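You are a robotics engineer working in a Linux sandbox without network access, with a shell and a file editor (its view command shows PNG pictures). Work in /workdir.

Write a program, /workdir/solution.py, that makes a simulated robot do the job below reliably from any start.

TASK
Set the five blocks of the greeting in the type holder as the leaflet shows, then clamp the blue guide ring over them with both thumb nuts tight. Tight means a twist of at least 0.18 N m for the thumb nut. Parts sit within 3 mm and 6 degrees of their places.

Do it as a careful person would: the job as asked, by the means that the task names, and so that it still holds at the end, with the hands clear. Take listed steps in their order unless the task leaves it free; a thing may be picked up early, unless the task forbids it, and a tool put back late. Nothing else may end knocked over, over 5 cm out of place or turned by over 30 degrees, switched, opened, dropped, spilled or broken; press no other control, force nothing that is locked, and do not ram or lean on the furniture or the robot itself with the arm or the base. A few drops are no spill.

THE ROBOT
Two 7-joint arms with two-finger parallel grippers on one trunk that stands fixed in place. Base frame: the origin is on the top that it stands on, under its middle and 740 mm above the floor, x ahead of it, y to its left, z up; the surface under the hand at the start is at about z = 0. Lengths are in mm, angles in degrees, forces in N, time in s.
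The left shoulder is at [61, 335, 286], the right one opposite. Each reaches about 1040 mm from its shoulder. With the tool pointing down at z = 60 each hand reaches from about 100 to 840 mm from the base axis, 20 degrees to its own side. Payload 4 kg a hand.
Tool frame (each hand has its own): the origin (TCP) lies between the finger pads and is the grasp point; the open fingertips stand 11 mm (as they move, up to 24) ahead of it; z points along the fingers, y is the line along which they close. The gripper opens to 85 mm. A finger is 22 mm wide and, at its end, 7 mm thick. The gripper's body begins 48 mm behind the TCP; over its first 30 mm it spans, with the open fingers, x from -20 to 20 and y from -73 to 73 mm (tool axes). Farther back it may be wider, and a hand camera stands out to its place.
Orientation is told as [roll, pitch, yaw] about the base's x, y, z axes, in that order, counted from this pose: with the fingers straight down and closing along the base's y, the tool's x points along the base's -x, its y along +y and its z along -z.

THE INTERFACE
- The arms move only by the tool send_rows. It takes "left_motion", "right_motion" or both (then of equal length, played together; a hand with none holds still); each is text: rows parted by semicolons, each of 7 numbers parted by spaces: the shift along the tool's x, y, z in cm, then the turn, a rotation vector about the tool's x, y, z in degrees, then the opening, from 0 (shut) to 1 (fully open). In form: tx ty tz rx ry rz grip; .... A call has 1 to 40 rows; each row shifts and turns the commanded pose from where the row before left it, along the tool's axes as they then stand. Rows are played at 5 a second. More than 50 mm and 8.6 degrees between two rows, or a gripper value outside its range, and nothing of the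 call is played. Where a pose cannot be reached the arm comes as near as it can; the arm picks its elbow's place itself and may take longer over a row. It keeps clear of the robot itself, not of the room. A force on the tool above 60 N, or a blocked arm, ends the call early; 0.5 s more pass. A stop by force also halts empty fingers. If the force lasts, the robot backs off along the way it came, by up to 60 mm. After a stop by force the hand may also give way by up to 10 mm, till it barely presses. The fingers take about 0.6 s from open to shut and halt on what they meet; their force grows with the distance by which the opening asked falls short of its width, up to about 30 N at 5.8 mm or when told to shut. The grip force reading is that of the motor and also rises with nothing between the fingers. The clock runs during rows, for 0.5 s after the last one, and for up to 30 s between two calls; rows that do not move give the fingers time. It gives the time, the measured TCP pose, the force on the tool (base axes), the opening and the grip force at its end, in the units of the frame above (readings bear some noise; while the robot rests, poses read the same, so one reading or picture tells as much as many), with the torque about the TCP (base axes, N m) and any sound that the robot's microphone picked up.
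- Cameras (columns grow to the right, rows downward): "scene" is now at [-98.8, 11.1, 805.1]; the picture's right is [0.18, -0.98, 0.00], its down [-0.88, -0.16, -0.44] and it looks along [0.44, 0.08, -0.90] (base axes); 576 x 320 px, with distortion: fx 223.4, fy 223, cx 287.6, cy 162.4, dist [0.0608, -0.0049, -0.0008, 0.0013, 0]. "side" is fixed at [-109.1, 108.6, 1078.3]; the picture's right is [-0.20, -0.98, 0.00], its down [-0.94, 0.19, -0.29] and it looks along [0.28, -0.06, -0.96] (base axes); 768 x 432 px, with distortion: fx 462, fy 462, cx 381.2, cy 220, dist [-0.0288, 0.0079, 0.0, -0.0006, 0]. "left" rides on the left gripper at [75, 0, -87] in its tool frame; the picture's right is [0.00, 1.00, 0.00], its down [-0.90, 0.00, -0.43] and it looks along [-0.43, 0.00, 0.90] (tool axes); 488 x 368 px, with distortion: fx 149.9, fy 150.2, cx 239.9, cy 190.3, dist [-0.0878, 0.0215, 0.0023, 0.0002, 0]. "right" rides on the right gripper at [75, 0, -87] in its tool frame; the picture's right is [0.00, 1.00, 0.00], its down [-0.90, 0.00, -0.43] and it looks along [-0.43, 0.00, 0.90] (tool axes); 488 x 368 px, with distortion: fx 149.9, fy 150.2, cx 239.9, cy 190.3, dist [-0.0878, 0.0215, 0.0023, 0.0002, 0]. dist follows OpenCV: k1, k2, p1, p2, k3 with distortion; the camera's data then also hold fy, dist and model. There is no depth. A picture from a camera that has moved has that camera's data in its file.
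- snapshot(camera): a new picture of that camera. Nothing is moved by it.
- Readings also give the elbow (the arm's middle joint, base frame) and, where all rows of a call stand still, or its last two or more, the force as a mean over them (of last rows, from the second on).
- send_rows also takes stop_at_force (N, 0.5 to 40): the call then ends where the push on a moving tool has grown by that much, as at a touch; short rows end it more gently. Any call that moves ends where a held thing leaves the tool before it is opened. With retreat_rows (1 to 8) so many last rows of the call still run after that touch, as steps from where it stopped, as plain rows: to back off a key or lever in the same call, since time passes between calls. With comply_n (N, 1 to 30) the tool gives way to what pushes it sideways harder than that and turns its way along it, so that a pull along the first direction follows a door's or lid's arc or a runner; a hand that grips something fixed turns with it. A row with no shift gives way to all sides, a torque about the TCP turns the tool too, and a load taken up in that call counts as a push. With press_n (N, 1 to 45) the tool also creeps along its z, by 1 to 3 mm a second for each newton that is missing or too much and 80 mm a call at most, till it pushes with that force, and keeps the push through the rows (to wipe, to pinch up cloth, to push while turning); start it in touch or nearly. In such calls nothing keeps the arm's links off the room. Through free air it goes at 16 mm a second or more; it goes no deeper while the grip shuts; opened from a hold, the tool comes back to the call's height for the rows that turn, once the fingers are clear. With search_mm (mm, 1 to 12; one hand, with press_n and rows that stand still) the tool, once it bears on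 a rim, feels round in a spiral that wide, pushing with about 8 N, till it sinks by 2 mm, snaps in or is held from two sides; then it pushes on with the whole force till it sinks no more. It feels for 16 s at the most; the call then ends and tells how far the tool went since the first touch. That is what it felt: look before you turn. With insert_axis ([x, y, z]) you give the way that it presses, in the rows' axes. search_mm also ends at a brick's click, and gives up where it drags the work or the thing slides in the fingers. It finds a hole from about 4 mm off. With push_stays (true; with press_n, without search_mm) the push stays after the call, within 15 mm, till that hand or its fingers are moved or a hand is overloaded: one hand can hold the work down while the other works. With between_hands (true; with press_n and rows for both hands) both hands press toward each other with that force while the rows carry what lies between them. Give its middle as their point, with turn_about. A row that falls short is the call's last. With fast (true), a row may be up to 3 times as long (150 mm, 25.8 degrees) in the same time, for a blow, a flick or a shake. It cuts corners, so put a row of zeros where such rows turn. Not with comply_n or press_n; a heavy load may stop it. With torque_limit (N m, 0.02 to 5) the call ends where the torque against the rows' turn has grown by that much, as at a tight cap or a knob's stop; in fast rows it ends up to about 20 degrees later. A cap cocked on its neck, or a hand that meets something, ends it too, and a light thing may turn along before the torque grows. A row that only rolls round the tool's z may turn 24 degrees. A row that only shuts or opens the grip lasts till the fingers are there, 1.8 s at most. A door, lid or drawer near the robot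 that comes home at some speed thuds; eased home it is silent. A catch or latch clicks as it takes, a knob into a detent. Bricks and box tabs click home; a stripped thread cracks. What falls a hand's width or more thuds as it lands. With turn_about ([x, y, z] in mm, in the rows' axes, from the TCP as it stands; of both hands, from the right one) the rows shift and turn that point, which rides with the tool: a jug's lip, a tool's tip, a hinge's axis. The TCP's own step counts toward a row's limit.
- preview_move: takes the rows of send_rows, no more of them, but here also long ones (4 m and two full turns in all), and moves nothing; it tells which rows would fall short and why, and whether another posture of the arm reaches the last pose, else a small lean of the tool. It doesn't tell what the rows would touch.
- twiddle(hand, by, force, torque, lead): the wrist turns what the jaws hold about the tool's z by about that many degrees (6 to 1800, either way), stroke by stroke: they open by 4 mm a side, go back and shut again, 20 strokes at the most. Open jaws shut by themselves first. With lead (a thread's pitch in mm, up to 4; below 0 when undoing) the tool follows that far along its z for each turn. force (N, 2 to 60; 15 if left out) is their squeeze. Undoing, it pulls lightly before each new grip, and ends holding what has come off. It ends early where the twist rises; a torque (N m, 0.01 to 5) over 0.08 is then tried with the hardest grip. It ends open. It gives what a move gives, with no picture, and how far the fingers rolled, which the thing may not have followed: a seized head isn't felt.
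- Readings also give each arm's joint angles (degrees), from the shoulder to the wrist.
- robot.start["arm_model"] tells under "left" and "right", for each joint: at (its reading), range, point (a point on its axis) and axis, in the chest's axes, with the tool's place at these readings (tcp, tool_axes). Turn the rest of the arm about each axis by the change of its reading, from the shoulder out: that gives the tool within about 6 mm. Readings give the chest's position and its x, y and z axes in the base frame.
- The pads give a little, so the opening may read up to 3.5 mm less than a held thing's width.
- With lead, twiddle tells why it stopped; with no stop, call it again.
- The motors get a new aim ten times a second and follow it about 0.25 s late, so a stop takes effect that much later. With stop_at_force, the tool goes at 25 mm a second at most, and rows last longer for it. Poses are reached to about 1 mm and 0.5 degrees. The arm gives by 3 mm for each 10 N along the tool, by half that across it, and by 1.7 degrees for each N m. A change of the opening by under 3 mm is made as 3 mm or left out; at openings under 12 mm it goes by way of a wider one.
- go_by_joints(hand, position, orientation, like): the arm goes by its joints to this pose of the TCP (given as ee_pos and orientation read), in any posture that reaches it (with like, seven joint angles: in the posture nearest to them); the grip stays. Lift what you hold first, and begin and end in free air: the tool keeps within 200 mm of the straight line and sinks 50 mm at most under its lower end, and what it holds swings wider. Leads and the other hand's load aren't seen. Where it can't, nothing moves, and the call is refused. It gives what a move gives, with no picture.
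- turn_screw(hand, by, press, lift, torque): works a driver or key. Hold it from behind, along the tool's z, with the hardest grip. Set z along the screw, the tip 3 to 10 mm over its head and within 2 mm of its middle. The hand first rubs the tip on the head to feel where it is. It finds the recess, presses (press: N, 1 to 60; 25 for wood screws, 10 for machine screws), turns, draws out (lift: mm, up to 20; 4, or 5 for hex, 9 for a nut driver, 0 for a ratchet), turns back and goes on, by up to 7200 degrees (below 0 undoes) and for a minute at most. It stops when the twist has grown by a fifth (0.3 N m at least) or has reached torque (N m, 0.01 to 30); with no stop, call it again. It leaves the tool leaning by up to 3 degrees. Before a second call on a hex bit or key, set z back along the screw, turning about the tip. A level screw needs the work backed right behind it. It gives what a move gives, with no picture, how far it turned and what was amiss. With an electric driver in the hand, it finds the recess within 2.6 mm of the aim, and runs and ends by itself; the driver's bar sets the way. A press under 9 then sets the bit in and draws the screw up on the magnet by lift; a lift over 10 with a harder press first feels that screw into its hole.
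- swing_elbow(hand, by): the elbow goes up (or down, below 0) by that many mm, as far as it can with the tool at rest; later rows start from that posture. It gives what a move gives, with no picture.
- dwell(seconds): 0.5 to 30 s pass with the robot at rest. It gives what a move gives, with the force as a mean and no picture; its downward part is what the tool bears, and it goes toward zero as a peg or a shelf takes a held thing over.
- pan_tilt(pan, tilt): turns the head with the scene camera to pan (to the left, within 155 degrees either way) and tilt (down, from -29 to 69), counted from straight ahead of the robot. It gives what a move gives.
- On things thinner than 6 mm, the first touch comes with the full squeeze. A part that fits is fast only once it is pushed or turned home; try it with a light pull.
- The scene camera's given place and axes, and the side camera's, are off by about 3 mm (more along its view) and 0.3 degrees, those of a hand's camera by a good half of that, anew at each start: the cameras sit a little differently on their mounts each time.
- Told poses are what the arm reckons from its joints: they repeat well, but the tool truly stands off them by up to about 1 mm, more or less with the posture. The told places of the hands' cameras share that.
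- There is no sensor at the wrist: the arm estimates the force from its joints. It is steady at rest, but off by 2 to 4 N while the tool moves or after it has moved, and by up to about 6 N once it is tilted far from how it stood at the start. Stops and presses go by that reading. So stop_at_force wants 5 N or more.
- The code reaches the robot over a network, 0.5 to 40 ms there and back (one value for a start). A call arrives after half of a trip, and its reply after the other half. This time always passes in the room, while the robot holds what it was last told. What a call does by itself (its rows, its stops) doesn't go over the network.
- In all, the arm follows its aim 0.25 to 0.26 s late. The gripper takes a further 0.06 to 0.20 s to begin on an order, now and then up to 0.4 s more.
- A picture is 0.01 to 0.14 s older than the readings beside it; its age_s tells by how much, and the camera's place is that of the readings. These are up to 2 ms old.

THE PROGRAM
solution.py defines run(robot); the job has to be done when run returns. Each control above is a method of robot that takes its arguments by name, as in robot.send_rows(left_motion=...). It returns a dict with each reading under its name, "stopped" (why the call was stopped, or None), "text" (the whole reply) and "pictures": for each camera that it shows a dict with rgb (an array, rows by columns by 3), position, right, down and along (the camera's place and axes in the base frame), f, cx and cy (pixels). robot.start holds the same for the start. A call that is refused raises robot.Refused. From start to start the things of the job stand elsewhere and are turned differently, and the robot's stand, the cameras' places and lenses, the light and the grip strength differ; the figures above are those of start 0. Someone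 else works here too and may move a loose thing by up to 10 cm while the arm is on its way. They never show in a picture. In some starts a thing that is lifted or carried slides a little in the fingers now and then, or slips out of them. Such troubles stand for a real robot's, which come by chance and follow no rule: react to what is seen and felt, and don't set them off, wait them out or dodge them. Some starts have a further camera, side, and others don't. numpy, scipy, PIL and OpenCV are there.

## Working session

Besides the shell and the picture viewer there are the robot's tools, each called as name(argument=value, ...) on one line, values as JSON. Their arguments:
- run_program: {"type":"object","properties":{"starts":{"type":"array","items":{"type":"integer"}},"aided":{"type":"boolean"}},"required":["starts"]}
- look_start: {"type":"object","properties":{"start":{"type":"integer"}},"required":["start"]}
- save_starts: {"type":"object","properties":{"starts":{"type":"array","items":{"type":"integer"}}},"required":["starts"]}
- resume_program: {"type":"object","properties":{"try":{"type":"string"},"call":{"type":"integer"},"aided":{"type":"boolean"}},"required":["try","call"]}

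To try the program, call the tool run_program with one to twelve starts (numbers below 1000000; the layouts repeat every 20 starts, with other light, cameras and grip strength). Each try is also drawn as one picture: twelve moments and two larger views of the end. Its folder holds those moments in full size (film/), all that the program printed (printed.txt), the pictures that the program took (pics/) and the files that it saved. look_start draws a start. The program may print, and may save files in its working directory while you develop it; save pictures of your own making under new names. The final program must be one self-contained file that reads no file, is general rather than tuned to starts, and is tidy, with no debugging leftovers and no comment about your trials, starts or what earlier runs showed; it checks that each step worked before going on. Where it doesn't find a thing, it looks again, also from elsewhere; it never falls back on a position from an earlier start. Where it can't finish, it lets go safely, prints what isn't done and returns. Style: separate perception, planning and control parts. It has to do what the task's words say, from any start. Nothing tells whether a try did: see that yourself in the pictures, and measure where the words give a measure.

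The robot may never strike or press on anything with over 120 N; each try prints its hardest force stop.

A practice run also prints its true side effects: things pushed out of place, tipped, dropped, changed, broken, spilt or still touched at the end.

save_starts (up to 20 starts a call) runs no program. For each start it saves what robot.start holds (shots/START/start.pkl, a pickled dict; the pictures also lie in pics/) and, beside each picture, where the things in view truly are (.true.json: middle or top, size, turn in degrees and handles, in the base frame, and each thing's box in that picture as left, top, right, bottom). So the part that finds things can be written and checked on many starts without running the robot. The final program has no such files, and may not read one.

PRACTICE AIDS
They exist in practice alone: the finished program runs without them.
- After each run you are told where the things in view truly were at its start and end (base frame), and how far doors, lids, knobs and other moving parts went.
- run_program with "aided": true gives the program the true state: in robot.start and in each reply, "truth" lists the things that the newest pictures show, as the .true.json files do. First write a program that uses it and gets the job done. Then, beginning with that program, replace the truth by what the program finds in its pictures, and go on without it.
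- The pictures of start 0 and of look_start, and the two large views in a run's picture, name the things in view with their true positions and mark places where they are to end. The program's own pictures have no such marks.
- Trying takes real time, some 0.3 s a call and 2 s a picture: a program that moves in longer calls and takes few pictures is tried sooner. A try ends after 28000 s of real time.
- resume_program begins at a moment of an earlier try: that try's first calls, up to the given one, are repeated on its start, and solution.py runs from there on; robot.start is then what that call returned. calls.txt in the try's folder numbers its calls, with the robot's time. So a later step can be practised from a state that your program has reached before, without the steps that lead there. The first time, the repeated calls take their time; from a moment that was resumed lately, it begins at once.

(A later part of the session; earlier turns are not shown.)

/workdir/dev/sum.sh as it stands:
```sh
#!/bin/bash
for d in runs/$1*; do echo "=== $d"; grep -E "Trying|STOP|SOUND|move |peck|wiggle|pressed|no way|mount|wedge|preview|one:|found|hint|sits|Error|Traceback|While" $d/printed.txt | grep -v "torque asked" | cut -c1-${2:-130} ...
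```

```bash
cd /workdir; dev/sum.sh 018 170 | grep -v " sits " | awk '!/hint unknown/ || NR%1000==0' | head -230
```

```text
=== runs/018_start10
   [6] hint holder [426. 442.   0.] 0 1.68 False
   [18] hint ring [186.  -8.  18.] 0 0.0 False
   [31] mount [ 0.17 -0.17 -0.88 -0.22 -0.06 -0.  ] [427.03 443.41  -0.03] yaw 20.62 tilt 0.05 0.94 567
   [31] move a left True False 0 from [507.01 345.56  11.49] yaw -19.88 tilt 0.01 to [405.24 450.18  17.45] yaw 20.62 tilt 0.05 tool [507.01 345.56  36.38] yaw -19.88 til
   [58] move have left True False 0 from [497.36 189.37  11.51] yaw 128.54 tilt 0.01 to [430.55 459.49  17.43] yaw 20.57 tilt 0.01 tool [497.36 189.37  36.39] yaw 128.54 
   [93] move heart left True False 0 from [566.53 313.69  11.45] yaw 128.10 tilt 0.02 to [417.56 424.83  17.44] yaw 20.60 tilt 0.02 tool [566.53 313.69  42.64] yaw 128.10
   [98] move heart left True False 0 from [538.35 381.12  11.51] yaw 131.89 tilt 0.00 to [417.56 424.83  17.44] yaw 20.60 tilt 0.02 tool [538.35 381.12  42.69] yaw 131.89
   [126] move day left True False 0 from [588.42 412.05  11.44] yaw -42.14 tilt 0.03 to [442.85 434.07  17.47] yaw 20.59 tilt 0.02 tool [588.42 412.04  42.62] yaw -42.14 
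   [158] move lovely left True False 0 from [422.64 232.4   11.5 ] yaw 166.49 tilt 0.01 to [427.13 443.23  17.52] yaw 20.54 tilt 0.01 tool [422.64 232.41  38.61] yaw 76.4
   [176] wedge True 2.6
   [187] pressed -0.2
   [195] move ring left True False 0 from [192.62  -7.7   17.34] yaw -145.94 tilt 0.01 to [427.2  443.44  30.97] yaw 20.59 tilt 0.00 tool [170.72  24.69  35.24] yaw -145.
   [214] peck [0. 0.] [0.6 1.6 0.1 0.1 0.  0.3]
   [224] move nut left True False 0 from [343.89  62.59   7.49] yaw -0.00 tilt 0.00 to [483.39 464.68  38.54] yaw 65.57 tilt 0.01 tool [343.89  62.59  27.95] yaw -45.00 t
   [245] peck [0. 0.] [-0.2 -0.1 13.   0.1 -0.2  0.1]
   [248] peck [0.6 0. ] [ 0.8  0.9  6.1 -0.   0.1  0.2]
   [258] pressed -0.2
   [259] move nut left False False 0 from [270.69 270.9    7.49] yaw 0.00 tilt 0.00 to [360.  320.    7.5] yaw 0.00 tilt 0.00 tool [275.67 270.9   28.71] yaw -0.00 tilt 1
   [274] hint holder [427. 443.  -0.] 0 0.0 False
   [278] hint nut [360. 320.   8.] 0 0.0 False
   [281] hint holder [428. 443.  -0.] 0 0.0 False
   [284] move nut left True False 0 from [359.28 319.21   7.5 ] yaw 0.00 tilt 0.00 to [371.17 422.14  38.39] yaw 19.87 tilt 0.02 tool [359.28 319.21  27.95] yaw 0.00 tilt
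   [301] peck [0. 0.] [-0.8 -0.5 12.7 -0.2  0.  -0.1]
   [304] peck [0.6 0. ] [ 0.3 -0.1 12.8 -0.2  0.  -0.1]
   [307] peck [-0.6  0. ] [-0.6 -0.3 12.9 -0.2  0.  -0.1]
   [310] peck [0.  0.6] [-0.2 -0.1 12.8 -0.2  0.  -0.1]
   [313] peck [-0.  -0.6] [-0.3  1.2  5.9 -0.1  0.1 -0.1]
   [325] pressed -0.3
Done: the greeting is set, and the ring is clamped with both nuts tight.
=== runs/018_start11
   [0] no way to [ 93.13 -48.66 520.  ] yaw 34.15 tilt 165.00
   [0] no way to [ 93.13 -48.66 520.  ] yaw 5.00 tilt 165.00
   [0] no way to [ 93.13 -48.66 520.  ] yaw -24.15 tilt 165.00
   [0] no way to [ 93.13 -48.66 520.  ] yaw -54.13 tilt 165.00
   [4] hint holder [432. 250.   0.] 0 1.76 False
   [13] hint holder [430. 255.  -4.] 0 0.0 False
   [19] hint ring [269. 101.  18.] 0 0.0 False
   [22] hint ring [283. 114.  18.] 0 0.0 False
   [27] no way to [236.91 286.45  65.01] yaw 167.12 tilt 180.00
   [27] no way to [259.86 253.72  65.01] yaw 144.62 tilt 180.00
   [27] no way to [208.1  285.78  65.01] yaw 122.12 tilt 180.00
   [27] no way to [200.56 284.5   65.01] yaw 77.12 tilt 180.00
   [27] no way to [197.   286.1   65.01] yaw 54.62 tilt 180.00
   [27] no way to [168.67 302.05  65.01] yaw -12.88 tilt 180.00
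   [36] hint ring [283. 114.  18.] 1 0.0 False
   [43] hint ring [269. 101.  18.] 0 0.0 False
   [43] no way to [243.41  77.18  65.01] yaw 42.39 tilt 180.00
   [46] hint ring [287. 111.  18.] 0 0.0 False
   [49] hint ring [288. 112.  18.] 0 0.0 False
   [52] hint ring [289. 112.  18.] 0 0.0 False
   [55] hint ring [288. 112.  18.] 0 0.0 False
   [58] hint ring [288. 112.  18.] 0 0.0 False
   [61] hint ring [288. 112.  18.] 0 0.0 False
   [64] hint ring [288. 112.  18.] 0 0.0 False
   [67] hint ring [288. 112.  18.] 0 0.0 False
   [70] hint ring [288. 112.  18.] 0 0.0 False
   [73] hint ring [288. 112.  18.] 0 0.0 False
   [76] hint ring [288. 112.  18.] 0 0.0 False
   [79] hint ring [288. 112.  18.] 0 0.0 False
   [82] hint ring [288. 112.  18.] 0 0.0 False
   [85] hint ring [288. 112.  18.] 0 0.0 False
   [88] hint ring [288. 112.  18.] 0 0.0 False
   [91] hint ring [288. 112.  18.] 0 0.0 False
   [94] hint ring [288. 112.  18.] 0 0.0 False
   [97] hint ring [288. 112.  18.] 0 0.0 False
   [100] hint ring [289. 112.  18.] 0 0.0 False
   [103] hint ring [288. 112.  18.] 0 0.0 False
   [106] hint ring [288. 112.  18.] 0 0.0 False
   [109] hint ring [288. 112.  18.] 0 0.0 False
   [112] hint ring [288. 112.  18.] 0 0.0 False
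   [115] hint ring [288. 112.  18.] 0 0.0 False
   [118] hint ring [289. 112.  18.] 0 0.0 False
   [121] hint ring [288. 112.  18.] 0 0.0 False
   [124] hint ring [288. 112.  18.] 0 0.0 False
   [127] hint ring [288. 112.  18.] 0 0.0 False
   [130] hint ring [289. 112.  18.] 0 0.0 False
   [145] no way to [ 93.13 -48.66 520.  ] yaw -85.00 tilt 165.00
   [145] no way to [ 93.13 -48.66 520.  ] yaw -54.13 tilt 165.00
   [145] no way to [ 93.13 -48.66 520.  ] yaw -24.15 tilt 165.00
   [145] no way to [ 93.13 -48.66 520.  ] yaw 5.00 tilt 165.00
   [145] no way to [ 93.13 -48.66 520.  ] yaw 34.15 tilt 165.00
   [145] no way to [126.   -44.33 520.  ] yaw -110.87 tilt 165.00
   [152] hint ring [269. 101.  18.] 0 0.0 False
   [158] hint ring [268. 104.  18.] 0 0.0 False
   [161] hint ring [268. 104.  18.] 1 0.0 False
   [164] hint ring [268. 104.  18.] 2 0.0 False
   [170] no way to [274.94  96.75  65.01] yaw -47.34 tilt 180.00
   [170] no way to [277.23  99.9   65.01] yaw -24.84 tilt 180.00
   [176] hint ring [282. 108.  18.] 0 0.0 False
   [179] hint ring [282. 108.  18.] 1 0.0 False
   [182] hint ring [282. 108.  18.] 2 0.0 False
   [188] no way to [289.16 100.97  65.01] yaw -44.98 tilt 180.00
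   [188] no way to [291.33 104.21  65.01] yaw -22.48 tilt 180.00
   [188] no way to [257.33 132.78 105.01] yaw -44.98 tilt 180.00
   [188] no way to [300.99  94.56  71.11] yaw -21.77 tilt 165.00
   [188] no way to [282.96 101.76  71.11] yaw -21.77 tilt 165.00
   [188] no way to [268.06 122.06 106.7 ] yaw -44.98 tilt 165.00
   [191] found ring [276.54 105.86  12.68] yaw -174.16 tilt 0.00 False False
   [191] hint holder [435. 254.  -5.] 0 0.0 False
   [203] mount [ 1.09  2.34 -5.75 -0.16 -0.1  -0.  ] [432.56 255.41  -0.14] yaw 75.06 tilt 0.06 0.9 555
   [203] move a left True False 0 from [420.47 442.72  11.49] yaw -19.78 tilt 0.00 to [414.38 241.62  17.34] yaw 75.06 tilt 0.06 tool [420.47 442.72  36.38] yaw -19.78 ti
   [207] move a left True False 0 from [478.41 390.58  11.5 ] yaw -13.23 tilt 0.00 to [414.1  241.64  17.67] yaw 75.15 tilt 0.01 tool [478.41 390.58  36.39] yaw -13.23 ti
   [235] move have left True False 0 from [376.64 497.09  11.49] yaw -74.12 tilt 0.00 to [421.15 267.75  17.45] yaw 75.09 tilt 0.02 tool [376.64 497.09  36.38] yaw 105.88
   [268] move heart left True False 0 from [394.82 393.62  11.45] yaw 167.51 tilt 0.01 to [441.89 236.68  17.54] yaw 75.01 tilt 0.02 tool [394.81 393.62  42.63] yaw -12.4
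   [295] move day left True False 0 from [572.72 347.19  11.45] yaw -169.10 tilt 0.01 to [448.8  262.79  17.54] yaw 75.01 tilt 0.03 tool [572.72 347.19  42.64] yaw 10.90 
   [329] move lovely left True False 0 from [308.21 534.54  11.45] yaw -2.74 tilt 0.01 to [432.37 254.78  17.6 ] yaw 75.03 tilt 0.03 tool [308.21 534.55  38.56] yaw -92.7
   [346] wedge True 3.1
   [357] pressed 0.1
   [365] move ring left True False 0 from [276.54 105.86  12.68] yaw -174.16 tilt 0.00 to [432.47 255.23  31.02] yaw -105.00 tilt 0.03 tool [272.57 144.76  30.58] yaw 5.8
   [385] peck [0. 0.] [ 0.9 -0.3 -1.1  0.  -0.5 -0.1]
   [394] move nut left False False 0 from [202.43 301.91   7.48] yaw -0.00 tilt 0.00 to [340.  280.    7.5] yaw 0.00 tilt 0.00 tool [212.18 301.91  29.34] yaw 0.00 tilt 1
   [409] hint nut [340. 280.   8.] 0 0.0 False
   [413] move nut left True False 0 from [339.77 280.08   7.49] yaw -0.08 tilt 0.00 to [416.71 197.49  38.57] yaw -15.01 tilt 0.00 tool [339.77 280.08  27.95] yaw -15.08 
   [435] peck [0. 0.] [-0.  -0.1 13.2 -0.  -0.2 -0. ]
   [438] peck [0.6 0. ] [ 0.4 -0.4 13.2 -0.  -0.2 -0. ]
   [441] peck [-0.6  0. ] [-0.5  0.7 13.  -0.  -0.2 -0. ]
   [444] peck [0.  0.6] [-0.3 -0.4 13.4  0.  -0.1 -0. ]
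   [447] peck [-0.  -0.6] [ 0.1  0.8 13.1 -0.  -0.2 -0. ]
   [450] peck [0.8 0.8] [ 1.  -1.1  6.  -0.  -0.2 -0. ]
   [460] pressed -0.0
   [461] move nut left False False 0 from [181.29 179.52   7.48] yaw 0.00 tilt 0.00 to [320.  220.    7.5] yaw 0.00 tilt 0.00 tool [183.78 175.21  28.7 ] yaw -60.00 tilt 
   [476] hint nut [321. 220.   8.] 0 0.0 False
   [480] hint nut [321. 220.   8.] 1 0.0 False
   [483] move nut left True False 0 from [320.09 220.87   7.49] yaw -0.12 tilt 0.00 to [448.65 312.3   38.2 ] yaw 29.50 tilt 0.01 tool [320.09 220.87  27.95] yaw -30.12 t
   [503] peck [0. 0.] [-0.   0.4 12.9 -0.1  0.2 -0.1]
   [506] peck [0.6 0. ] [ 1.3 -0.3  6.   0.1 -0.1  0.2]
   [515] pressed -0.3
   [516] no way to [ 93.13 -48.66 520.  ] yaw -85.00 tilt 165.00
   [516] no way to [ 93.13 -48.66 520.  ] yaw -54.13 tilt 165.00
   [516] no way to [ 93.13 -48.66 520.  ] yaw -24.15 tilt 165.00
   [516] no way to [ 93.13 -48.66 520.  ] yaw 5.00 tilt 165.00
   [516] no way to [ 93.13 -48.66 520.  ] yaw 34.15 tilt 165.00
Done: the greeting is set, and the ring is clamped with both nuts tight.
=== runs/018_start16
   [6] hint holder [246. 442.   0.] 0 1.37 False
   [18] hint ring [206. 161.  18.] 0 0.0 False
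   [32] hint holder [285. 483.   0.] 0 0.0 False
   [46] mount [-3.11  0.57  2.27 -0.09 -0.16  0.  ] [280.75 485.62   0.05] yaw 154.12 tilt 0.02 0.99 589
   [46] move a left True False 0 from [534.28 340.57  11.5 ] yaw 24.24 tilt 0.00 to [290.83 465.17  17.56] yaw 154.12 tilt 0.02 tool [534.28 340.57  36.39] yaw 24.24 tilt
   [73] move have left True False 0 from [417.68 206.57  11.52] yaw 177.72 tilt 0.00 to [266.6  476.98  17.38] yaw 154.09 tilt 0.05 tool [417.68 206.57  36.41] yaw -2.28 
Trying again: the grip on the have is not as wide as it should be
   [83] hint have [418. 204.  12.] 0 1.0 True
   [115] hint have [418. 204.  12.] 1 1.0 True
   [130] hint have [418. 204.  12.] 2 1.0 True
   [201] move have left True False 0 from [348.42 276.13  11.5 ] yaw 179.36 tilt 0.00 to [266.72 476.83  17.52] yaw 154.05 tilt 0.04 tool [348.42 276.13  36.39] yaw -0.64
   [234] move heart left True False 0 from [373.94 381.12  11.49] yaw 85.51 tilt 0.02 to [300.81 491.42  17.57] yaw 154.21 tilt 0.01 tool [373.92 381.12  42.68] yaw -94.4
   [262] move day left True False 0 from [485.49 308.62  11.49] yaw -116.08 tilt 0.04 to [276.66 503.15  17.36] yaw 154.11 tilt 0.01 tool [485.46 308.63  42.68] yaw 63.92
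   [274] STOP stopped in row 18 (left hand): the held thing left the tool; the commanded pose is now the measured one
Trying again: stopped in row 18 (left hand): the held thing left the tool; the commanded pose is now the measured one
   [275] hint day [346. 482.   8.] 0 0.0 True
   [301] found day [ 48.59 595.94  13.7 ] yaw 126.28 tilt 110.77 False True
   [301] hint day [ 49. 596.  14.] 0 0.0 True
   [313] found day [ 21.41 583.59   7.  ] yaw -47.34 tilt 90.00 False True
   [313] move day left False True 0 from [ 21.41 583.59   7.  ] yaw -47.34 tilt 90.00 to [120.  620.   11.5] yaw 0.00 tilt 0.00 tool [  7.79 571.04  23.81] yaw 42.66 tilt
   [315] preview left hand would fall short: row 29, 30 (row 29: joint 1, 7 at its end (1 is at the shoulder); short by 6.0 mm and 5.0 degrees; another posture of the arm
   [316] preview left hand would fall short: row 29, 30, 32 (row 29: joint 1, 7 at its end (1 is at the shoulder); short by 5.0 mm and 3.0 degrees; another posture of the
   [317] preview left hand would fall short: row 33, 34 (row 33: joint 1, 7 at its end (1 is at the shoulder); short by 6.0 mm and 5.0 degrees; another posture of the arm
   [318] preview left hand would fall short: row 34, 37, 39 (row 34: joint 1, 7 at its end (1 is at the shoulder); short by 4.0 mm and 2.0 degrees; another posture of the
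   [319] preview left hand would fall short: row 34, 38 (row 34: joint 1, 7 at its end (1 is at the shoulder); short by 4.0 mm and 3.0 degrees; another posture of the arm
   [319] no way to [  7.79 571.04  73.34] yaw 42.66 tilt 120.00
Trying again: no way to the day
   [320] move day left False True 0 from [ 21.41 583.59   7.  ] yaw -47.34 tilt 90.00 to [120.  620.   11.5] yaw 0.00 tilt 0.00 tool [  5.24 568.69  26.12] yaw 42.66 tilt
   [322] preview left hand would fall short: row 29, 30 (row 29: joint 1, 7 at its end (1 is at the shoulder); short by 6.0 mm and 4.0 degrees; another posture of the arm
   [323] preview left hand would fall short: row 29, 30 (row 29: joint 1, 7 at its end (1 is at the shoulder); short by 5.0 mm and 3.0 degrees; another posture of the arm
   [324] preview left hand would fall short: row 33, 34 (row 33: joint 1, 7 at its end (1 is at the shoulder); short by 6.0 mm and 4.0 degrees; another posture of the arm
   [325] preview left hand would fall short: row 34, 37, 39 (row 34: joint 1, 7 at its end (1 is at the shoulder); short by 4.0 mm and 3.0 degrees; another posture of the
   [326] preview left hand would fall short: row 34, 38 (row 34: joint 1, 7 at its end (1 is at the shoulder); short by 6.0 mm and 4.0 degrees; another posture of the arm
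   [326] no way to [  5.24 568.69  73.34] yaw 42.66 tilt 120.00
Trying again: no way to the day
   [326] move day left False True 0 from [ 21.41 583.59   7.  ] yaw -47.34 tilt 90.00 to [120.  620.   11.5] yaw 0.00 tilt 0.00 tool [  9.47 572.59  27.43] yaw 42.66 tilt
   [328] preview left hand would fall short: row 29, 30 (row 29: joint 1, 7 at its end (1 is at the shoulder); short by 6.0 mm and 5.0 degrees; another posture of the arm
   [329] preview left hand would fall short: row 29, 30, 32 (row 29: joint 1, 7 at its end (1 is at the shoulder); short by 4.0 mm and 3.0 degrees; another posture of the
   [330] preview left hand would fall short: row 33, 34 (row 33: joint 1, 7 at its end (1 is at the shoulder); short by 6.0 mm and 5.0 degrees; another posture of the arm
   [331] preview left hand would fall short: row 34, 37, 39 (row 34: joint 1, 7 at its end (1 is at the shoulder); short by 3.0 mm and 2.0 degrees; another posture of the
   [332] preview left hand would fall short: row 34, 38 (row 34: joint 1, 7 at its end (1 is at the shoulder); short by 6.0 mm and 4.0 degrees; another posture of the arm
   [332] no way to [  9.47 572.59  73.34] yaw 42.66 tilt 120.00
Trying again: no way to the day
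   [332] move day left False True 1 from [ 21.41 583.59   7.  ] yaw -47.34 tilt 90.00 to [140. 640.   7.] yaw -90.00 tilt 90.00 tool [ 22.87 582.    26.21] yaw 132.66 til
Trying again: the grip on the day is not as wide as it should be
   [341] hint day [ 21. 584.   7.] 0 0.0 True
   [354] found day [  6.32 574.73   7.  ] yaw -45.37 tilt 90.00 False True
   [354] move day left False True 0 from [  6.32 574.73   7.  ] yaw -45.37 tilt 90.00 to [120.  620.   11.5] yaw 0.00 tilt 0.00 tool [ -6.86 561.73  23.81] yaw 44.63 tilt
   [356] preview left hand would fall short: row 14, 15, 17 (row 14: joint 1, 7 at its end (1 is at the shoulder); short by 9.0 mm and 5.0 degrees; another posture of the
   [357] preview left hand would fall short: row 13, 14, 15, 17 (row 13: joint 1, 7 at its end (1 is at the shoulder); short by 9.0 mm and 5.0 degrees; another posture of
   [358] preview left hand would fall short: row 18, 19, 21 (row 18: joint 1, 7 at its end (1 is at the shoulder); short by 9.0 mm and 5.0 degrees; another posture of the
   [359] preview left hand would fall short: row 19, 21, 24, 26 (row 19: joint 1, 7 at its end (1 is at the shoulder); short by 6.0 mm and 2.0 degrees; another posture of
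   [360] preview left hand would fall short: row 18, 19, 21, 25 (row 18: joint 1, 7 at its end (1 is at the shoulder); short by 4.0 mm and 2.0 degrees; another posture of
   [360] no way to [ -6.86 561.73  73.34] yaw 44.63 tilt 120.00
Trying again: no way to the day
   [361] move day left False True 0 from [  6.32 574.73   7.  ] yaw -45.37 tilt 90.00 to [120.  620.   11.5] yaw 0.00 tilt 0.00 tool [ -5.23 563.33  27.43] yaw 44.63 tilt
   [363] preview left hand would fall short: row 13, 14, 15, 17 (row 13: joint 1, 7 at its end (1 is at the shoulder); short by 7.0 mm and 5.0 degrees; another posture of
   [364] preview left hand would fall short: row 13, 14, 15, 17 (row 13: joint 1, 7 at its end (1 is at the shoulder); short by 8.0 mm and 5.0 degrees; another posture of
   [365] preview left hand would fall short: row 17, 18, 19, 21 (row 17: joint 1, 7 at its end (1 is at the shoulder); short by 6.0 mm and 3.0 degrees; another posture of
   [366] preview left hand would fall short: row 20, 22, 25, 27 (row 20: joint 1, 7 at its end (1 is at the shoulder); short by 14.0 mm and 5.0 degrees; another posture o
   [367] preview left hand would fall short: row 18, 19, 21, 25 (row 18: joint 1, 7 at its end (1 is at the shoulder); short by 6.0 mm and 3.0 degrees; another posture of
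   [367] no way to [ -5.23 563.33  73.34] yaw 44.63 tilt 120.00
Trying again: no way to the day
   [367] move day left False True 0 from [  6.32 574.73   7.  ] yaw -45.37 tilt 90.00 to [120.  620.   11.5] yaw 0.00 tilt 0.00 tool [ -9.33 559.29  26.12] yaw 44.63 tilt
   [369] preview left hand would fall short: row 14, 15, 17 (row 14: joint 1, 7 at its end (1 is at the shoulder); short by 9.0 mm and 5.0 degrees; another posture of the
   [370] preview left hand would fall short: row 13, 14, 15, 17 (row 13: joint 1, 7 at its end (1 is at the shoulder); short by 9.0 mm and 5.0 degrees; another posture of
   [371] preview left hand would fall short: row 18, 19, 20, 22 (row 18: joint 1, 7 at its end (1 is at the shoulder); short by 9.0 mm and 5.0 degrees; another posture of
   [372] preview left hand would fall short: row 20, 22, 25, 27 (row 20: joint 1, 7 at its end (1 is at the shoulder); short by 14.0 mm and 5.0 degrees; another posture o
   [373] preview left hand would fall short: row 19, 21, 24, 27 (row 19: joint 1, 7 at its end (1 is at the shoulder); short by 9.0 mm and 5.0 degrees; another posture of
   [373] no way to [ -9.33 559.29  73.34] yaw 44.63 tilt 120.00
Trying again: no way to the day
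   [373] move day left False True 1 from [  6.32 574.73   7.  ] yaw -45.37 tilt 90.00 to [140. 640.   7.] yaw -90.00 tilt 90.00 tool [  6.1  574.95  27.69] yaw 134.63 til
Trying again: the grip on the day is not as wide as it should be
   [381] hint day [  6. 575.   7.] 0 0.0 True
   [394] found day [ -1.92 569.07   7.  ] yaw -43.60 tilt 90.00 False True
   [394] move day left False True 0 from [ -1.92 569.07   7.  ] yaw -43.60 tilt 90.00 to [120.  620.   11.5] yaw 0.00 tilt 0.00 tool [-14.69 555.66  23.81] yaw 46.40 tilt
   [396] preview left hand would fall short: row 12, 13, 14, 15, 17 (row 12: joint 1, 7 at its end (1 is at the shoulder); short by 4.0 mm and 3.0 degrees; another postur
   [397] preview left hand would fall short: row 13, 14, 15, 16, 17, 18 (row 13: joint 1, 2, 4 at its end (1 is at the shoulder); short by 7.0 mm and 5.0 degrees; another
   [398] preview left hand would fall short: row 17, 18, 19, 21 (row 17: joint 1, 7 at its end (1 is at the shoulder); short by 9.0 mm and 5.0 degrees; another posture of
   [399] preview left hand would fall short: row 19, 21, 24, 26 (row 19: joint 1, 7 at its end (1 is at the shoulder); short by 12.0 mm and 5.0 degrees; another posture o
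   [400] preview left hand would fall short: row 17, 18, 19, 21, 25 (row 17: joint 1, 7 at its end (1 is at the shoulder); short by 5.0 mm and 3.0 degrees; another postur
   [400] no way to [-14.69 555.66  73.34] yaw 46.40 tilt 120.00
Trying again: no way to the day
   [401] move day left False True 0 from [ -1.92 569.07   7.  ] yaw -43.60 tilt 90.00 to [120.  620.   11.5] yaw 0.00 tilt 0.00 tool [-13.11 557.32  27.43] yaw 46.40 tilt
   [403] preview left hand would fall short: row 12, 13, 14, 15, 17 (row 12: joint 1, 7 at its end (1 is at the shoulder); short by 3.0 mm and 2.0 degrees; another postur
   [404] preview left hand would fall short: row 13, 14, 15, 16, 17, 18 (row 13: joint 1, 2, 4 at its end (1 is at the shoulder); short by 6.0 mm and 5.0 degrees; another
   [405] preview left hand would fall short: row 17, 18, 19, 21 (row 17: joint 1, 7 at its end (1 is at the shoulder); short by 9.0 mm and 5.0 degrees; another posture of
   [406] preview left hand would fall short: row 19, 21, 24, 26 (row 19: joint 1, 7 at its end (1 is at the shoulder); short by 7.0 mm and 3.0 degrees; another posture of
   [407] preview left hand would fall short: row 18, 19, 21, 24 (row 18: joint 1, 7 at its end (1 is at the shoulder); short by 10.0 mm and 5.0 degrees; another posture o
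   [407] no way to [-13.11 557.32  73.34] yaw 46.40 tilt 120.00
Trying again: no way to the day
   [407] move day left False True 0 from [ -1.92 569.07   7.  ] yaw -43.60 tilt 90.00 to [120.  620.   11.5] yaw 0.00 tilt 0.00 tool [-17.08 553.15  26.12] yaw 46.40 tilt
   [409] preview left hand would fall short: row 13, 14, 15, 17 (row 13: joint 1, 7 at its end (1 is at the shoulder); short by 4.0 mm and 3.0 degrees; another posture of
   [410] preview left hand would fall short: row 13, 14, 15, 16, 17, 18 (row 13: joint 1, 2, 4 at its end (1 is at the shoulder); short by 7.0 mm and 5.0 degrees; another
   [411] preview left hand would fall short: row 17, 18, 19, 20, 22 (row 17: joint 1, 7 at its end (1 is at the shoulder); short by 4.0 mm and 2.0 degrees; another postur
```

```bash
cd /workdir && awk '/\[73\] move have/,/\[201\] move have/' runs/018_start16/printed.txt | grep -vE "checkpoint|track (nut|lovely|heart|day)|sureness" | cut -c1-190 | head -90; cat dev/pv.py dev/ph.py
```

```text
   [73] move have left True False 0 from [417.68 206.57  11.52] yaw 177.72 tilt 0.00 to [266.6  476.98  17.38] yaw 154.09 tilt 0.05 tool [417.68 206.57  36.41] yaw -2.28 tilt 180.00 14.0
   [77] view [416. 206.  76.]
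   [77] track have [ 0.  -2.8  0.3] 0.061
   [81] grip have 0.0 [ 0.4 -0.4 -0.3  0.   0.1  0.1]
Trying again: the grip on the have is not as wide as it should be
   [83] hint have [418. 204.  12.] 0 1.0 True
   [87] view [381. 201.  64.]
   [90] view [416. 213.  64.]
   [90] identify [336. 341.  12.] 507 [('a', 0.179), ('nut', 0.126)]
   [90] identify [346. 275.  12.] 646 [('have', 0.065), ('a', 0.181)]
   [90] identify [346. 275.  12.] 646 [('have', 0.065), ('a', 0.181)]
   [93] view [426. 200.  64.]
   [96] elbow [265. 252. 645.] [284.  301.1 641. ]
   [97] view [411. 197.  63.]
   [97] identify [348. 278.  12.] 1138 [('have', 0.153), ('a', 0.137)]
   [97] identify [339. 278.  12.] 567 [('have', 0.153), ('lovely', 0.31), ('nut', 0.18)]
   [97] stray have 273 flat -0.004 [339.61 275.92  17.54] yaw 2.82 tilt 90.00 free 0.000 [346.66 270.01  31.96] yaw 179.15 tilt 87.29
   [97] stray purity -0.02
   [97] hint unknown [339. 278.  12.] 0 0.73 False
   [100] view [358. 308.  65.]
   [100] track a [1.5 0.  2.4] 0.162
   [100] identify [350. 277.  12.] 686 [('have', 0.058), ('heart', 0.199)]
   [103] view [334. 269.  65.]
   [103] track a [ 1.4 -0.3  5.8] 0.155
   [103] identify [350. 277.  12.] 913 [('have', 0.079), ('a', 0.151)]
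   [106] view [348. 276.  65.]
   [106] track a [ 0.4 -0.3  6.8] 0.2
   [106] identify [347. 277.  12.] 657 [('have', 0.057), ('a', 0.169)]
   [109] elbow [231. 305. 670.] [223.1 237.1 663.2]
   [110] view [337. 287.  65.]
   [110] track a [ 0.7 -0.3  4.4] 0.133
   [110] identify [340. 275.  12.] 446 [('have', 0.092), ('lovely', 0.335), ('nut', 0.152)]
   [110] stray have 341 flat 0.033 [340.99 276.19  17.55] yaw -178.46 tilt 90.00 free 0.059 [340.77 275.29  18.32] yaw 87.94 tilt 90.44
   [110] stray purity 0.12
   [113] elbow [ 59. 338. 707.] [  0.1 335.  702. ]
   [115] hint have [418. 204.  12.] 1 1.0 True
   [120] view [405. 171.  65.]
   [120] track a [ 1.  -0.2  4.4] 0.216
   [120] identify [347. 277.  12.] 759 [('have', 0.072), ('heart', 0.273)]
   [123] view [416. 214.  65.]
   [123] track a [ 1.5 -0.6 -0.5] 0.18
   [123] identify [346. 275.  12.] 657 [('have', 0.064), ('a', 0.225)]
   [126] view [426. 201.  65.]
   [129] elbow [264. 253. 646.] [284.1 303.2 640.8]
   [130] view [411. 198.  65.]
   [130] track a [0.7 0.3 0.1] 0.117
   [130] identify [340. 278.  12.] 637 [('have', 0.127), ('a', 0.14), ('nut', 0.189)]
   [130] stray have 356 flat 0.026 [341.66 277.21  17.54] yaw 179.82 tilt 90.00 free 0.037 [344.16 272.14  20.9 ] yaw 155.27 tilt 62.44
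   [130] stray purity 0.05
   [130] hint have [418. 204.  12.] 2 1.0 True
   [133] view [429. 238.  65.]
   [136] view [411. 197.  65.]
   [136] track a [-0.6  0.1  2.4] 0.113
   [136] identify [340. 278.  12.] 630 [('have', 0.124), ('lovely', 0.318), ('nut', 0.182)]
   [139] view [426. 202.  65.]
   [142] elbow [268. 263. 646.] [250.  206.  639.9]
   [143] view [417. 214.  65.]
   [143] track a [ 1.3 -0.7 -2.3] 0.191
   [143] identify [346. 275.  12.] 650 [('have', 0.065), ('a', 0.229)]
   [143] stray have 397 flat 0.024 [340.3  278.02  17.53] yaw -170.27 tilt 90.00 free 0.099 [346.66 268.7   20.88] yaw 142.59 tilt 49.39
   [143] stray purity 0.25
   [143] hint unknown [340. 278.  12.] 1 3.91 False
   [146] view [333. 244.  66.]
   [146] track a [ 1.1 -0.3 -2. ] 0.119
   [146] identify [340. 275.  12.] 394 [('have', 0.063), ('lovely', 0.291), ('nut', 0.253)]
   [149] view [337. 289.  65.]
   [149] track a [-0.1  0.3  3. ] 0.119
   [149] identify [340. 275.  12.] 474 [('have', 0.095), ('lovely', 0.342), ('nut', 0.147)]
   [152] view [348. 277.  65.]
   [152] track a [ 0.3 -0.4 -1.3] 0.17
   [152] identify [347. 277.  12.] 650 [('have', 0.056), ('heart', 0.237)]
   [155] view [334. 271.  65.]
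   [155] track a [ 0.  -0.4 -2.6] 0.156
   [155] identify [350. 277.  12.] 923 [('have', 0.074), ('lovely', 0.25)]
   [155] stray have 393 flat 0.092 [341.58 275.46  17.52] yaw 179.92 tilt 90.00 free 0.091 [341.62 275.46  17.81] yaw 110.34 tilt 89.54
   [155] stray purity 0.17
   [155] hint unknown [340. 275.  12.] 2 5.41 False
   [158] view [347. 311.  65.]
   [158] track a [ 0.3  0.4 -1.8] 0.156
   [158] identify [350. 277.  12.] 706 [('have', 0.061), ('heart', 0.201)]
   [161] elbow [229. 291. 669.] [243.2 348.1 664.2]
   [162] view [335. 268.  65.]
   [162] ring fit [218.61 193.58  13.04] yaw 114.06 tilt 1.92 0.06 5 26 19 2.0
   [162] track a [ 0.1 -0.3 -3.1] 0.148
   [162] identify [339. 277.  12.] 392 [('have', 0.078), ('day', 0.105), ('nut', 0.163)]
   [165] view [348. 274.  65.]
   [165] track a [ 0.5 -0.4  0.4] 0.166
   [165] identify [347. 277.  12.] 660 [('have', 0.059), ('heart', 0.229)]
   [168] view [338. 285.  65.]
   [168] track a [-0.1  0.1  2.6] 0.119
from sol import *
from vis import *
import sys
run_=sys.argv[1]; ims=[]
import glob
d=glob.glob('runs/%s*'%run_)[0]
for n in sys.argv[2:]:
    v=load(f'{d}/v{int(n):03d}.pkl'); im=np.clip(v.rgb*1.15,0,255).astype(np.uint8).copy(); cv2.putText(im,n,(5,20),0,0.6,(255,255,0),1); ims.append(im)
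save(grid(ims,3))
from sol import *
from vis import *
import sys,glob
# ph.py run n ... : zoom on the true holder (or name given as n:name[:half])
d=sorted(glob.glob('runs/%s*'%sys.argv[1]))[0]; ims=[]
for a in sys.argv[2:]:
    n,*r=a.split(':'); v=load(f'{d}/v{int(n):03d}.pkl'); name=r[0] if r else 'holder'; h=int(r[1]) if len(r)>1 else 70
    t=[t for t in v.truth if name in t['name']]
    c=min(t,key=lambda t:apart(t['centre'],v.tool.p))['centre'] if t else v.tool([0,0,24])
    u,w=np.clip(v.project(np.array(c,float)),-100,600).astype(int)
    im=np.clip(np.pad(v.rgb,((400,400),(400,400),(0,0)))*1.25,0,255).astype(np.uint8)[w+400-h:w+400+h,u+400-h:u+400+h]
    im=up(im,360/(2*h)); cv2.putText(im,n,(5,20),0,0.6,(255,255,0),1); ims.append(im)
save(grid(ims,4))
```

```bash
cd /workdir && awk '/\[262\] move day/,0' runs/018_start16/printed.txt | grep -vE "checkpoint|track (nut|lovely|heart)|sureness|preview|no way|view \[|holder fit|sits (a|have|heart)" | cut -c1-190 | head -120
```

```text
   [262] move day left True False 0 from [485.49 308.62  11.49] yaw -116.08 tilt 0.04 to [276.66 503.15  17.36] yaw 154.11 tilt 0.01 tool [485.46 308.63  42.68] yaw 63.92 tilt 179.96 14.0
   [266] track day [ 0.3 -0.4  0.6] 0.061
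   [270] grip day 14.0 [ 1.1  1.1 -0.3  0.1 -0.1 -0.1]
   [271] likeness 0.94
   [271] in hand day [ 0.5  -0.1  -0.01  0.   -0.    0.  ]
   [274] STOP stopped in row 18 (left hand): the held thing left the tool; the commanded pose is now the measured one
Trying again: stopped in row 18 (left hand): the held thing left the tool; the commanded pose is now the measured one
   [275] hint day [346. 482.   8.] 0 0.0 True
   [279] identify [428. 436.  12.] 611 []
   [282] identify [427. 437.  12.] 814 [('nut', 0.141)]
   [285] identify [426. 436.  12.] 730 []
   [288] sits day [(0.15, [-4.2, 2.3]), (0.19, [-4.2, -1.8])]
   [288] stray day 18 flat -0.195 [423.19 439.6   26.01] yaw -56.31 tilt 180.00 free -0.194 [420.31 445.02  30.05] yaw 138.20 tilt 80.38
   [288] stray purity -0.68
   [288] hint unknown [102. 595.  12.] 0 0.4 False
   [294] elbow [ 79. 494. 673.] [145.  487.8 666.1]
   [301] identify [152. 663.  12.] 175 [('a', 0.187), ('nut', 0.191)]
   [301] stray day 13259 flat 0.844 [ 45.16 582.44   6.51] yaw -134.07 tilt 90.00 free 0.871 [ 48.59 595.94  13.7 ] yaw 126.28 tilt 110.77
   [301] stray purity 0.89
   [301] ink [ 48.59 595.94  13.7 ] yaw 126.28 tilt 110.77 -0.0
   [301] ink [ 48.59 595.94  13.7 ] yaw -53.72 tilt 69.23 -0.01
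   [301] found day [ 48.59 595.94  13.7 ] yaw 126.28 tilt 110.77 False True
   [301] hint day [ 49. 596.  14.] 0 0.0 True
   [307] identify [ 73. 587.  12.] 497 []
   [313] stray day 10312 flat 1.113 [ 21.41 583.59   6.51] yaw 132.66 tilt 90.00 free 1.113 [ 21.1  583.92   6.79] yaw -47.44 tilt 89.88
   [313] stray purity 0.98
   [313] ink [ 21.41 583.59   7.  ] yaw 132.66 tilt 90.00 -0.024
   [313] ink [ 21.41 583.59   7.  ] yaw -47.34 tilt 90.00 -0.002
   [313] found day [ 21.41 583.59   7.  ] yaw -47.34 tilt 90.00 False True
   [313] move day left False True 0 from [ 21.41 583.59   7.  ] yaw -47.34 tilt 90.00 to [120.  620.   11.5] yaw 0.00 tilt 0.00 tool [  7.79 571.04  23.81] yaw 42.66 tilt 120.00 31.0
   [320] move day left False True 0 from [ 21.41 583.59   7.  ] yaw -47.34 tilt 90.00 to [120.  620.   11.5] yaw 0.00 tilt 0.00 tool [  5.24 568.69  26.12] yaw 42.66 tilt 120.00 31.0
   [326] move day left False True 0 from [ 21.41 583.59   7.  ] yaw -47.34 tilt 90.00 to [120.  620.   11.5] yaw 0.00 tilt 0.00 tool [  9.47 572.59  27.43] yaw 42.66 tilt 120.00 31.0
   [332] move day left False True 1 from [ 21.41 583.59   7.  ] yaw -47.34 tilt 90.00 to [140. 640.   7.] yaw -90.00 tilt 90.00 tool [ 22.87 582.    26.21] yaw 132.66 tilt 180.00 23.0
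   [339] grip day 0.0 [-0.3 -0.1  0.2 -0.1  0.1  0. ]
Trying again: the grip on the day is not as wide as it should be
   [341] hint day [ 21. 584.   7.] 0 0.0 True
   [354] stray day 22062 flat 1.115 [  6.32 574.73   6.54] yaw 134.63 tilt 90.00 free 1.131 [  5.43 576.15  10.12] yaw -39.81 tilt 99.13
   [354] stray purity 0.99
   [354] ink [  6.32 574.73   7.  ] yaw 134.63 tilt 90.00 -0.012
   [354] ink [  6.32 574.73   7.  ] yaw -45.37 tilt 90.00 -0.005
   [354] found day [  6.32 574.73   7.  ] yaw -45.37 tilt 90.00 False True
   [354] move day left False True 0 from [  6.32 574.73   7.  ] yaw -45.37 tilt 90.00 to [120.  620.   11.5] yaw 0.00 tilt 0.00 tool [ -6.86 561.73  23.81] yaw 44.63 tilt 120.00 31.0
   [361] move day left False True 0 from [  6.32 574.73   7.  ] yaw -45.37 tilt 90.00 to [120.  620.   11.5] yaw 0.00 tilt 0.00 tool [ -5.23 563.33  27.43] yaw 44.63 tilt 120.00 31.0
   [367] move day left False True 0 from [  6.32 574.73   7.  ] yaw -45.37 tilt 90.00 to [120.  620.   11.5] yaw 0.00 tilt 0.00 tool [ -9.33 559.29  26.12] yaw 44.63 tilt 120.00 31.0
   [373] move day left False True 1 from [  6.32 574.73   7.  ] yaw -45.37 tilt 90.00 to [140. 640.   7.] yaw -90.00 tilt 90.00 tool [  6.1  574.95  27.69] yaw 134.63 tilt 165.00 23.0
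   [379] grip day 0.0 [-0.6 -0.1 -0.4 -0.1  0.1  0. ]
Trying again: the grip on the day is not as wide as it should be
   [381] hint day [  6. 575.   7.] 0 0.0 True
   [394] stray day 21452 flat 1.113 [ -1.92 569.07   6.5 ] yaw -43.60 tilt 90.00 free 1.121 [ -2.45 570.43   8.88] yaw -43.64 tilt 94.17
   [394] stray purity 0.98
   [394] ink [ -1.92 569.07   7.  ] yaw -43.60 tilt 90.00 -0.006
   [394] ink [ -1.92 569.07   7.  ] yaw 136.40 tilt 90.00 -0.008
   [394] found day [ -1.92 569.07   7.  ] yaw -43.60 tilt 90.00 False True
   [394] move day left False True 0 from [ -1.92 569.07   7.  ] yaw -43.60 tilt 90.00 to [120.  620.   11.5] yaw 0.00 tilt 0.00 tool [-14.69 555.66  23.81] yaw 46.40 tilt 120.00 31.0
   [401] move day left False True 0 from [ -1.92 569.07   7.  ] yaw -43.60 tilt 90.00 to [120.  620.   11.5] yaw 0.00 tilt 0.00 tool [-13.11 557.32  27.43] yaw 46.40 tilt 120.00 31.0
   [407] move day left False True 0 from [ -1.92 569.07   7.  ] yaw -43.60 tilt 90.00 to [120.  620.   11.5] yaw 0.00 tilt 0.00 tool [-17.08 553.15  26.12] yaw 46.40 tilt 120.00 31.0
   [413] move day left False True 1 from [ -1.92 569.07   7.  ] yaw -43.60 tilt 90.00 to [140. 640.   7.] yaw -90.00 tilt 90.00 tool [ -2.14 569.28  27.69] yaw 136.40 tilt 165.00 23.0
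   [420] grip day 0.0 [-1.   0.4 -0.1  0.1 -0.1  0.3]
Trying again: the grip on the day is not as wide as it should be
   [422] hint day [ -2. 569.   7.] 0 0.0 True
   [435] stray day 21301 flat 1.114 [ -7.69 565.76   6.51] yaw 137.30 tilt 90.00 free 1.122 [ -8.45 566.99   8.92] yaw -42.03 tilt 86.02
   [435] stray purity 0.98
   [435] ink [ -7.69 565.76   7.  ] yaw 137.30 tilt 90.00 -0.005
   [435] ink [ -7.69 565.76   7.  ] yaw -42.70 tilt 90.00 -0.008
   [435] found day [ -7.69 565.76   7.  ] yaw 137.30 tilt 90.00 False True
   [435] move day left False True 0 from [ -7.69 565.76   7.  ] yaw 137.30 tilt 90.00 to [120.  620.   11.5] yaw -120.00 tilt 0.00 tool [  0.07 574.17  28.14] yaw 47.30 tilt 150.00 31.0
   [441] grip day 0.0 [ 0.6  0.4  0.1  0.2 -0.3 -0. ]
Trying again: the grip on the day is not as wide as it should be
   [443] hint day [ -8. 566.   7.] 0 0.0 True
   [456] stray day 16205 flat 1.069 [-35.86 530.3    6.5 ] yaw 57.04 tilt 90.00 free 1.079 [-36.56 530.82   9.27] yaw 48.69 tilt 75.40
   [456] stray purity 0.96
   [456] ink [-35.86 530.3    7.  ] yaw 57.04 tilt 90.00 -0.007
   [456] ink [-35.86 530.3    7.  ] yaw -122.96 tilt 90.00 -0.004
   [456] found day [-35.86 530.3    7.  ] yaw -122.96 tilt 90.00 False True
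   [456] hint day [-36. 530.   7.] 0 0.0 True
   [468] stray day 16993 flat 1.152 [-123.37  484.31    6.52] yaw -45.81 tilt 90.00 free 1.166 [-120.97  485.99    9.96] yaw 117.42 tilt 90.06
   [468] stray purity 1.00
   [468] ink [-123.37  484.31    7.  ] yaw -45.81 tilt 90.00 0.0
   [468] ink [-123.37  484.31    7.  ] yaw 134.19 tilt 90.00 -0.044
   [468] found day [-123.37  484.31    7.  ] yaw -45.81 tilt 90.00 False True
   [468] hint day [-123.  484.    7.] 0 0.0 True
   [470] STOP stopped in row 5 (left hand): the force on the tool passed its limit at 75 N (the readings are from after the stop); the commanded pose is now the measured one
Trying again: stopped in row 5 (left hand): the force on the tool passed its limit at 75 N (the readings are from after the stop); the commanded pose is now the measured one
   [476] hint day [-123.  484.    7.] 1 0.0 True
   [478] STOP stopped in row 36 (left hand): the force on the tool passed its limit at 67 N (the readings are from after the stop); the commanded pose is now the measured one
Trying again: stopped in row 36 (left hand): the force on the tool passed its limit at 67 N (the readings are from after the stop); the commanded pose is now the measured one
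   [484] hint day [-123.  484.    7.] 2 0.0 True
   [498] elbow [-62. 424. 678.] [-30.  468.1 673. ]
   [499] stray day 27784 flat 1.186 [-120.67  466.49    6.5 ] yaw 2.87 tilt 90.00 free 1.193 [-121.    471.5    11.24] yaw 150.38 tilt 83.19
   [499] stray purity 1.00
   [499] ink [-120.67  466.49    7.  ] yaw 2.87 tilt 90.00 -0.004
   [499] ink [-120.67  466.49    7.  ] yaw -177.13 tilt 90.00 -0.014
   [499] found day [-120.67  466.49    7.  ] yaw 2.87 tilt 90.00 False True
   [499] move day left False True 1 from [-120.67  466.49    7.  ] yaw 2.87 tilt 90.00 to [120. 640.   7.] yaw -90.00 tilt 90.00 tool [-120.98  466.47   27.69] yaw -177.13 tilt 165.00 23.0
   [505] grip day 0.0 [-0.   0.2 -0.1 -0.1 -0.1 -0.2]
Trying again: the grip on the day is not as wide as it should be
   [507] hint day [-121.  466.    7.] 0 0.0 True
   [520] stray day 29075 flat 1.203 [-215.06  411.7     6.56] yaw -38.00 tilt 90.00 free 1.204 [-211.22  409.05    9.9 ] yaw -44.90 tilt 87.73
   [520] stray purity 1.00
   [520] ink [-215.06  411.7     7.  ] yaw -38.00 tilt 90.00 0.0
   [520] ink [-215.06  411.7     7.  ] yaw 142.00 tilt 90.00 -0.04
   [520] found day [-215.06  411.7     7.  ] yaw -38.00 tilt 90.00 False True
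   [520] hint day [-215.  412.    7.] 0 0.0 True
   [532] elbow [-110.  375.  669.] [-96.9 426.  664. ]
   [533] stray day 34808 flat 1.188 [-245.31  362.61    6.5 ] yaw 4.69 tilt 90.00 free 1.190 [-247.35  361.78    9.87] yaw -96.30 tilt 97.06
   [533] stray purity 1.00
   [533] ink [-245.31  362.61    7.  ] yaw 4.69 tilt 90.00 0.0
   [533] ink [-245.31  362.61    7.  ] yaw -175.31 tilt 90.00 -0.029
   [533] found day [-245.31  362.61    7.  ] yaw 4.69 tilt 90.00 False True
   [533] hint day [-245.  363.    7.] 0 0.0 True
   [545] stray day 24499 flat 1.149 [-276.32  303.34    6.51] yaw 4.53 tilt 90.00 free 1.148 [-278.38  304.45    6.88] yaw 7.68 tilt 90.31
   [545] stray purity 1.00
   [545] ink [-276.32  303.34    7.  ] yaw 4.53 tilt 90.00 0.0
   [545] ink [-276.32  303.34    7.  ] yaw -175.47 tilt 90.00 -0.027
   [545] found day [-276.32  303.34    7.  ] yaw 4.53 tilt 90.00 False True
   [545] hint day [-276.  303.    7.] 0 0.0 True
   [549] hint day [-276.  303.    7.] 1 0.0 True
   [556] stray day 40169 flat 1.218 [-369.8   215.12    7.81] yaw -97.98 tilt 90.00 free 1.218 [-361.44  241.84   19.47] yaw -101.65 tilt 48.42
   [556] stray purity 1.00
   [556] ink [-369.8   215.12    7.  ] yaw -97.98 tilt 90.00 0.0
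```

```bash
cd /workdir && ls runs/018_start16/v*.pkl | tr '\n' ' ' | sed 's#runs/018_start16/##g' | cut -c1-1500; python3 dev/pv.py 018_start16 279 282 301 313 468 499
```

```text
v009.pkl v012.pkl v015.pkl v018.pkl v021.pkl v025.pkl v036.pkl v040.pkl v043.pkl v046.pkl v050.pkl v058.pkl v061.pkl v070.pkl v073.pkl v077.pkl v087.pkl v090.pkl v093.pkl v097.pkl v100.pkl v103.pkl v106.pkl v110.pkl v120.pkl v123.pkl v126.pkl v130.pkl v133.pkl v136.pkl v139.pkl v143.pkl v146.pkl v149.pkl v152.pkl v155.pkl v158.pkl v162.pkl v165.pkl v168.pkl v172.pkl v175.pkl v178.pkl v181.pkl v195.pkl v198.pkl v201.pkl v205.pkl v213.pkl v216.pkl v230.pkl v234.pkl v238.pkl v246.pkl v250.pkl v259.pkl v262.pkl v266.pkl v279.pkl v282.pkl v285.pkl v288.pkl v291.pkl v295.pkl v298.pkl v301.pkl v304.pkl v307.pkl v310.pkl v313.pkl v345.pkl v348.pkl v351.pkl v354.pkl v385.pkl v388.pkl v391.pkl v394.pkl v426.pkl v429.pkl v432.pkl v435.pkl v447.pkl v450.pkl v453.pkl v456.pkl v459.pkl v462.pkl v465.pkl v468.pkl v487.pkl v492.pkl v495.pkl v499.pkl v511.pkl v514.pkl v517.pkl v520.pkl v523.pkl v526.pkl v529.pkl v533.pkl v536.pkl v539.pkl v542.pkl v545.pkl v553.pkl v556.pkl v563.pkl v566.pkl v570.pkl v574.pkl v586.pkl v589.pkl v592.pkl v595.pkl v598.pkl v601.pkl v604.pkl v607.pkl v610.pkl v613.pkl v616.pkl v619.pkl v622.pkl v626.pkl v629.pkl v636.pkl v639.pkl v644.pkl v647.pkl v650.pkl v653.pkl v656.pkl v659.pkl v664.pkl 
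```

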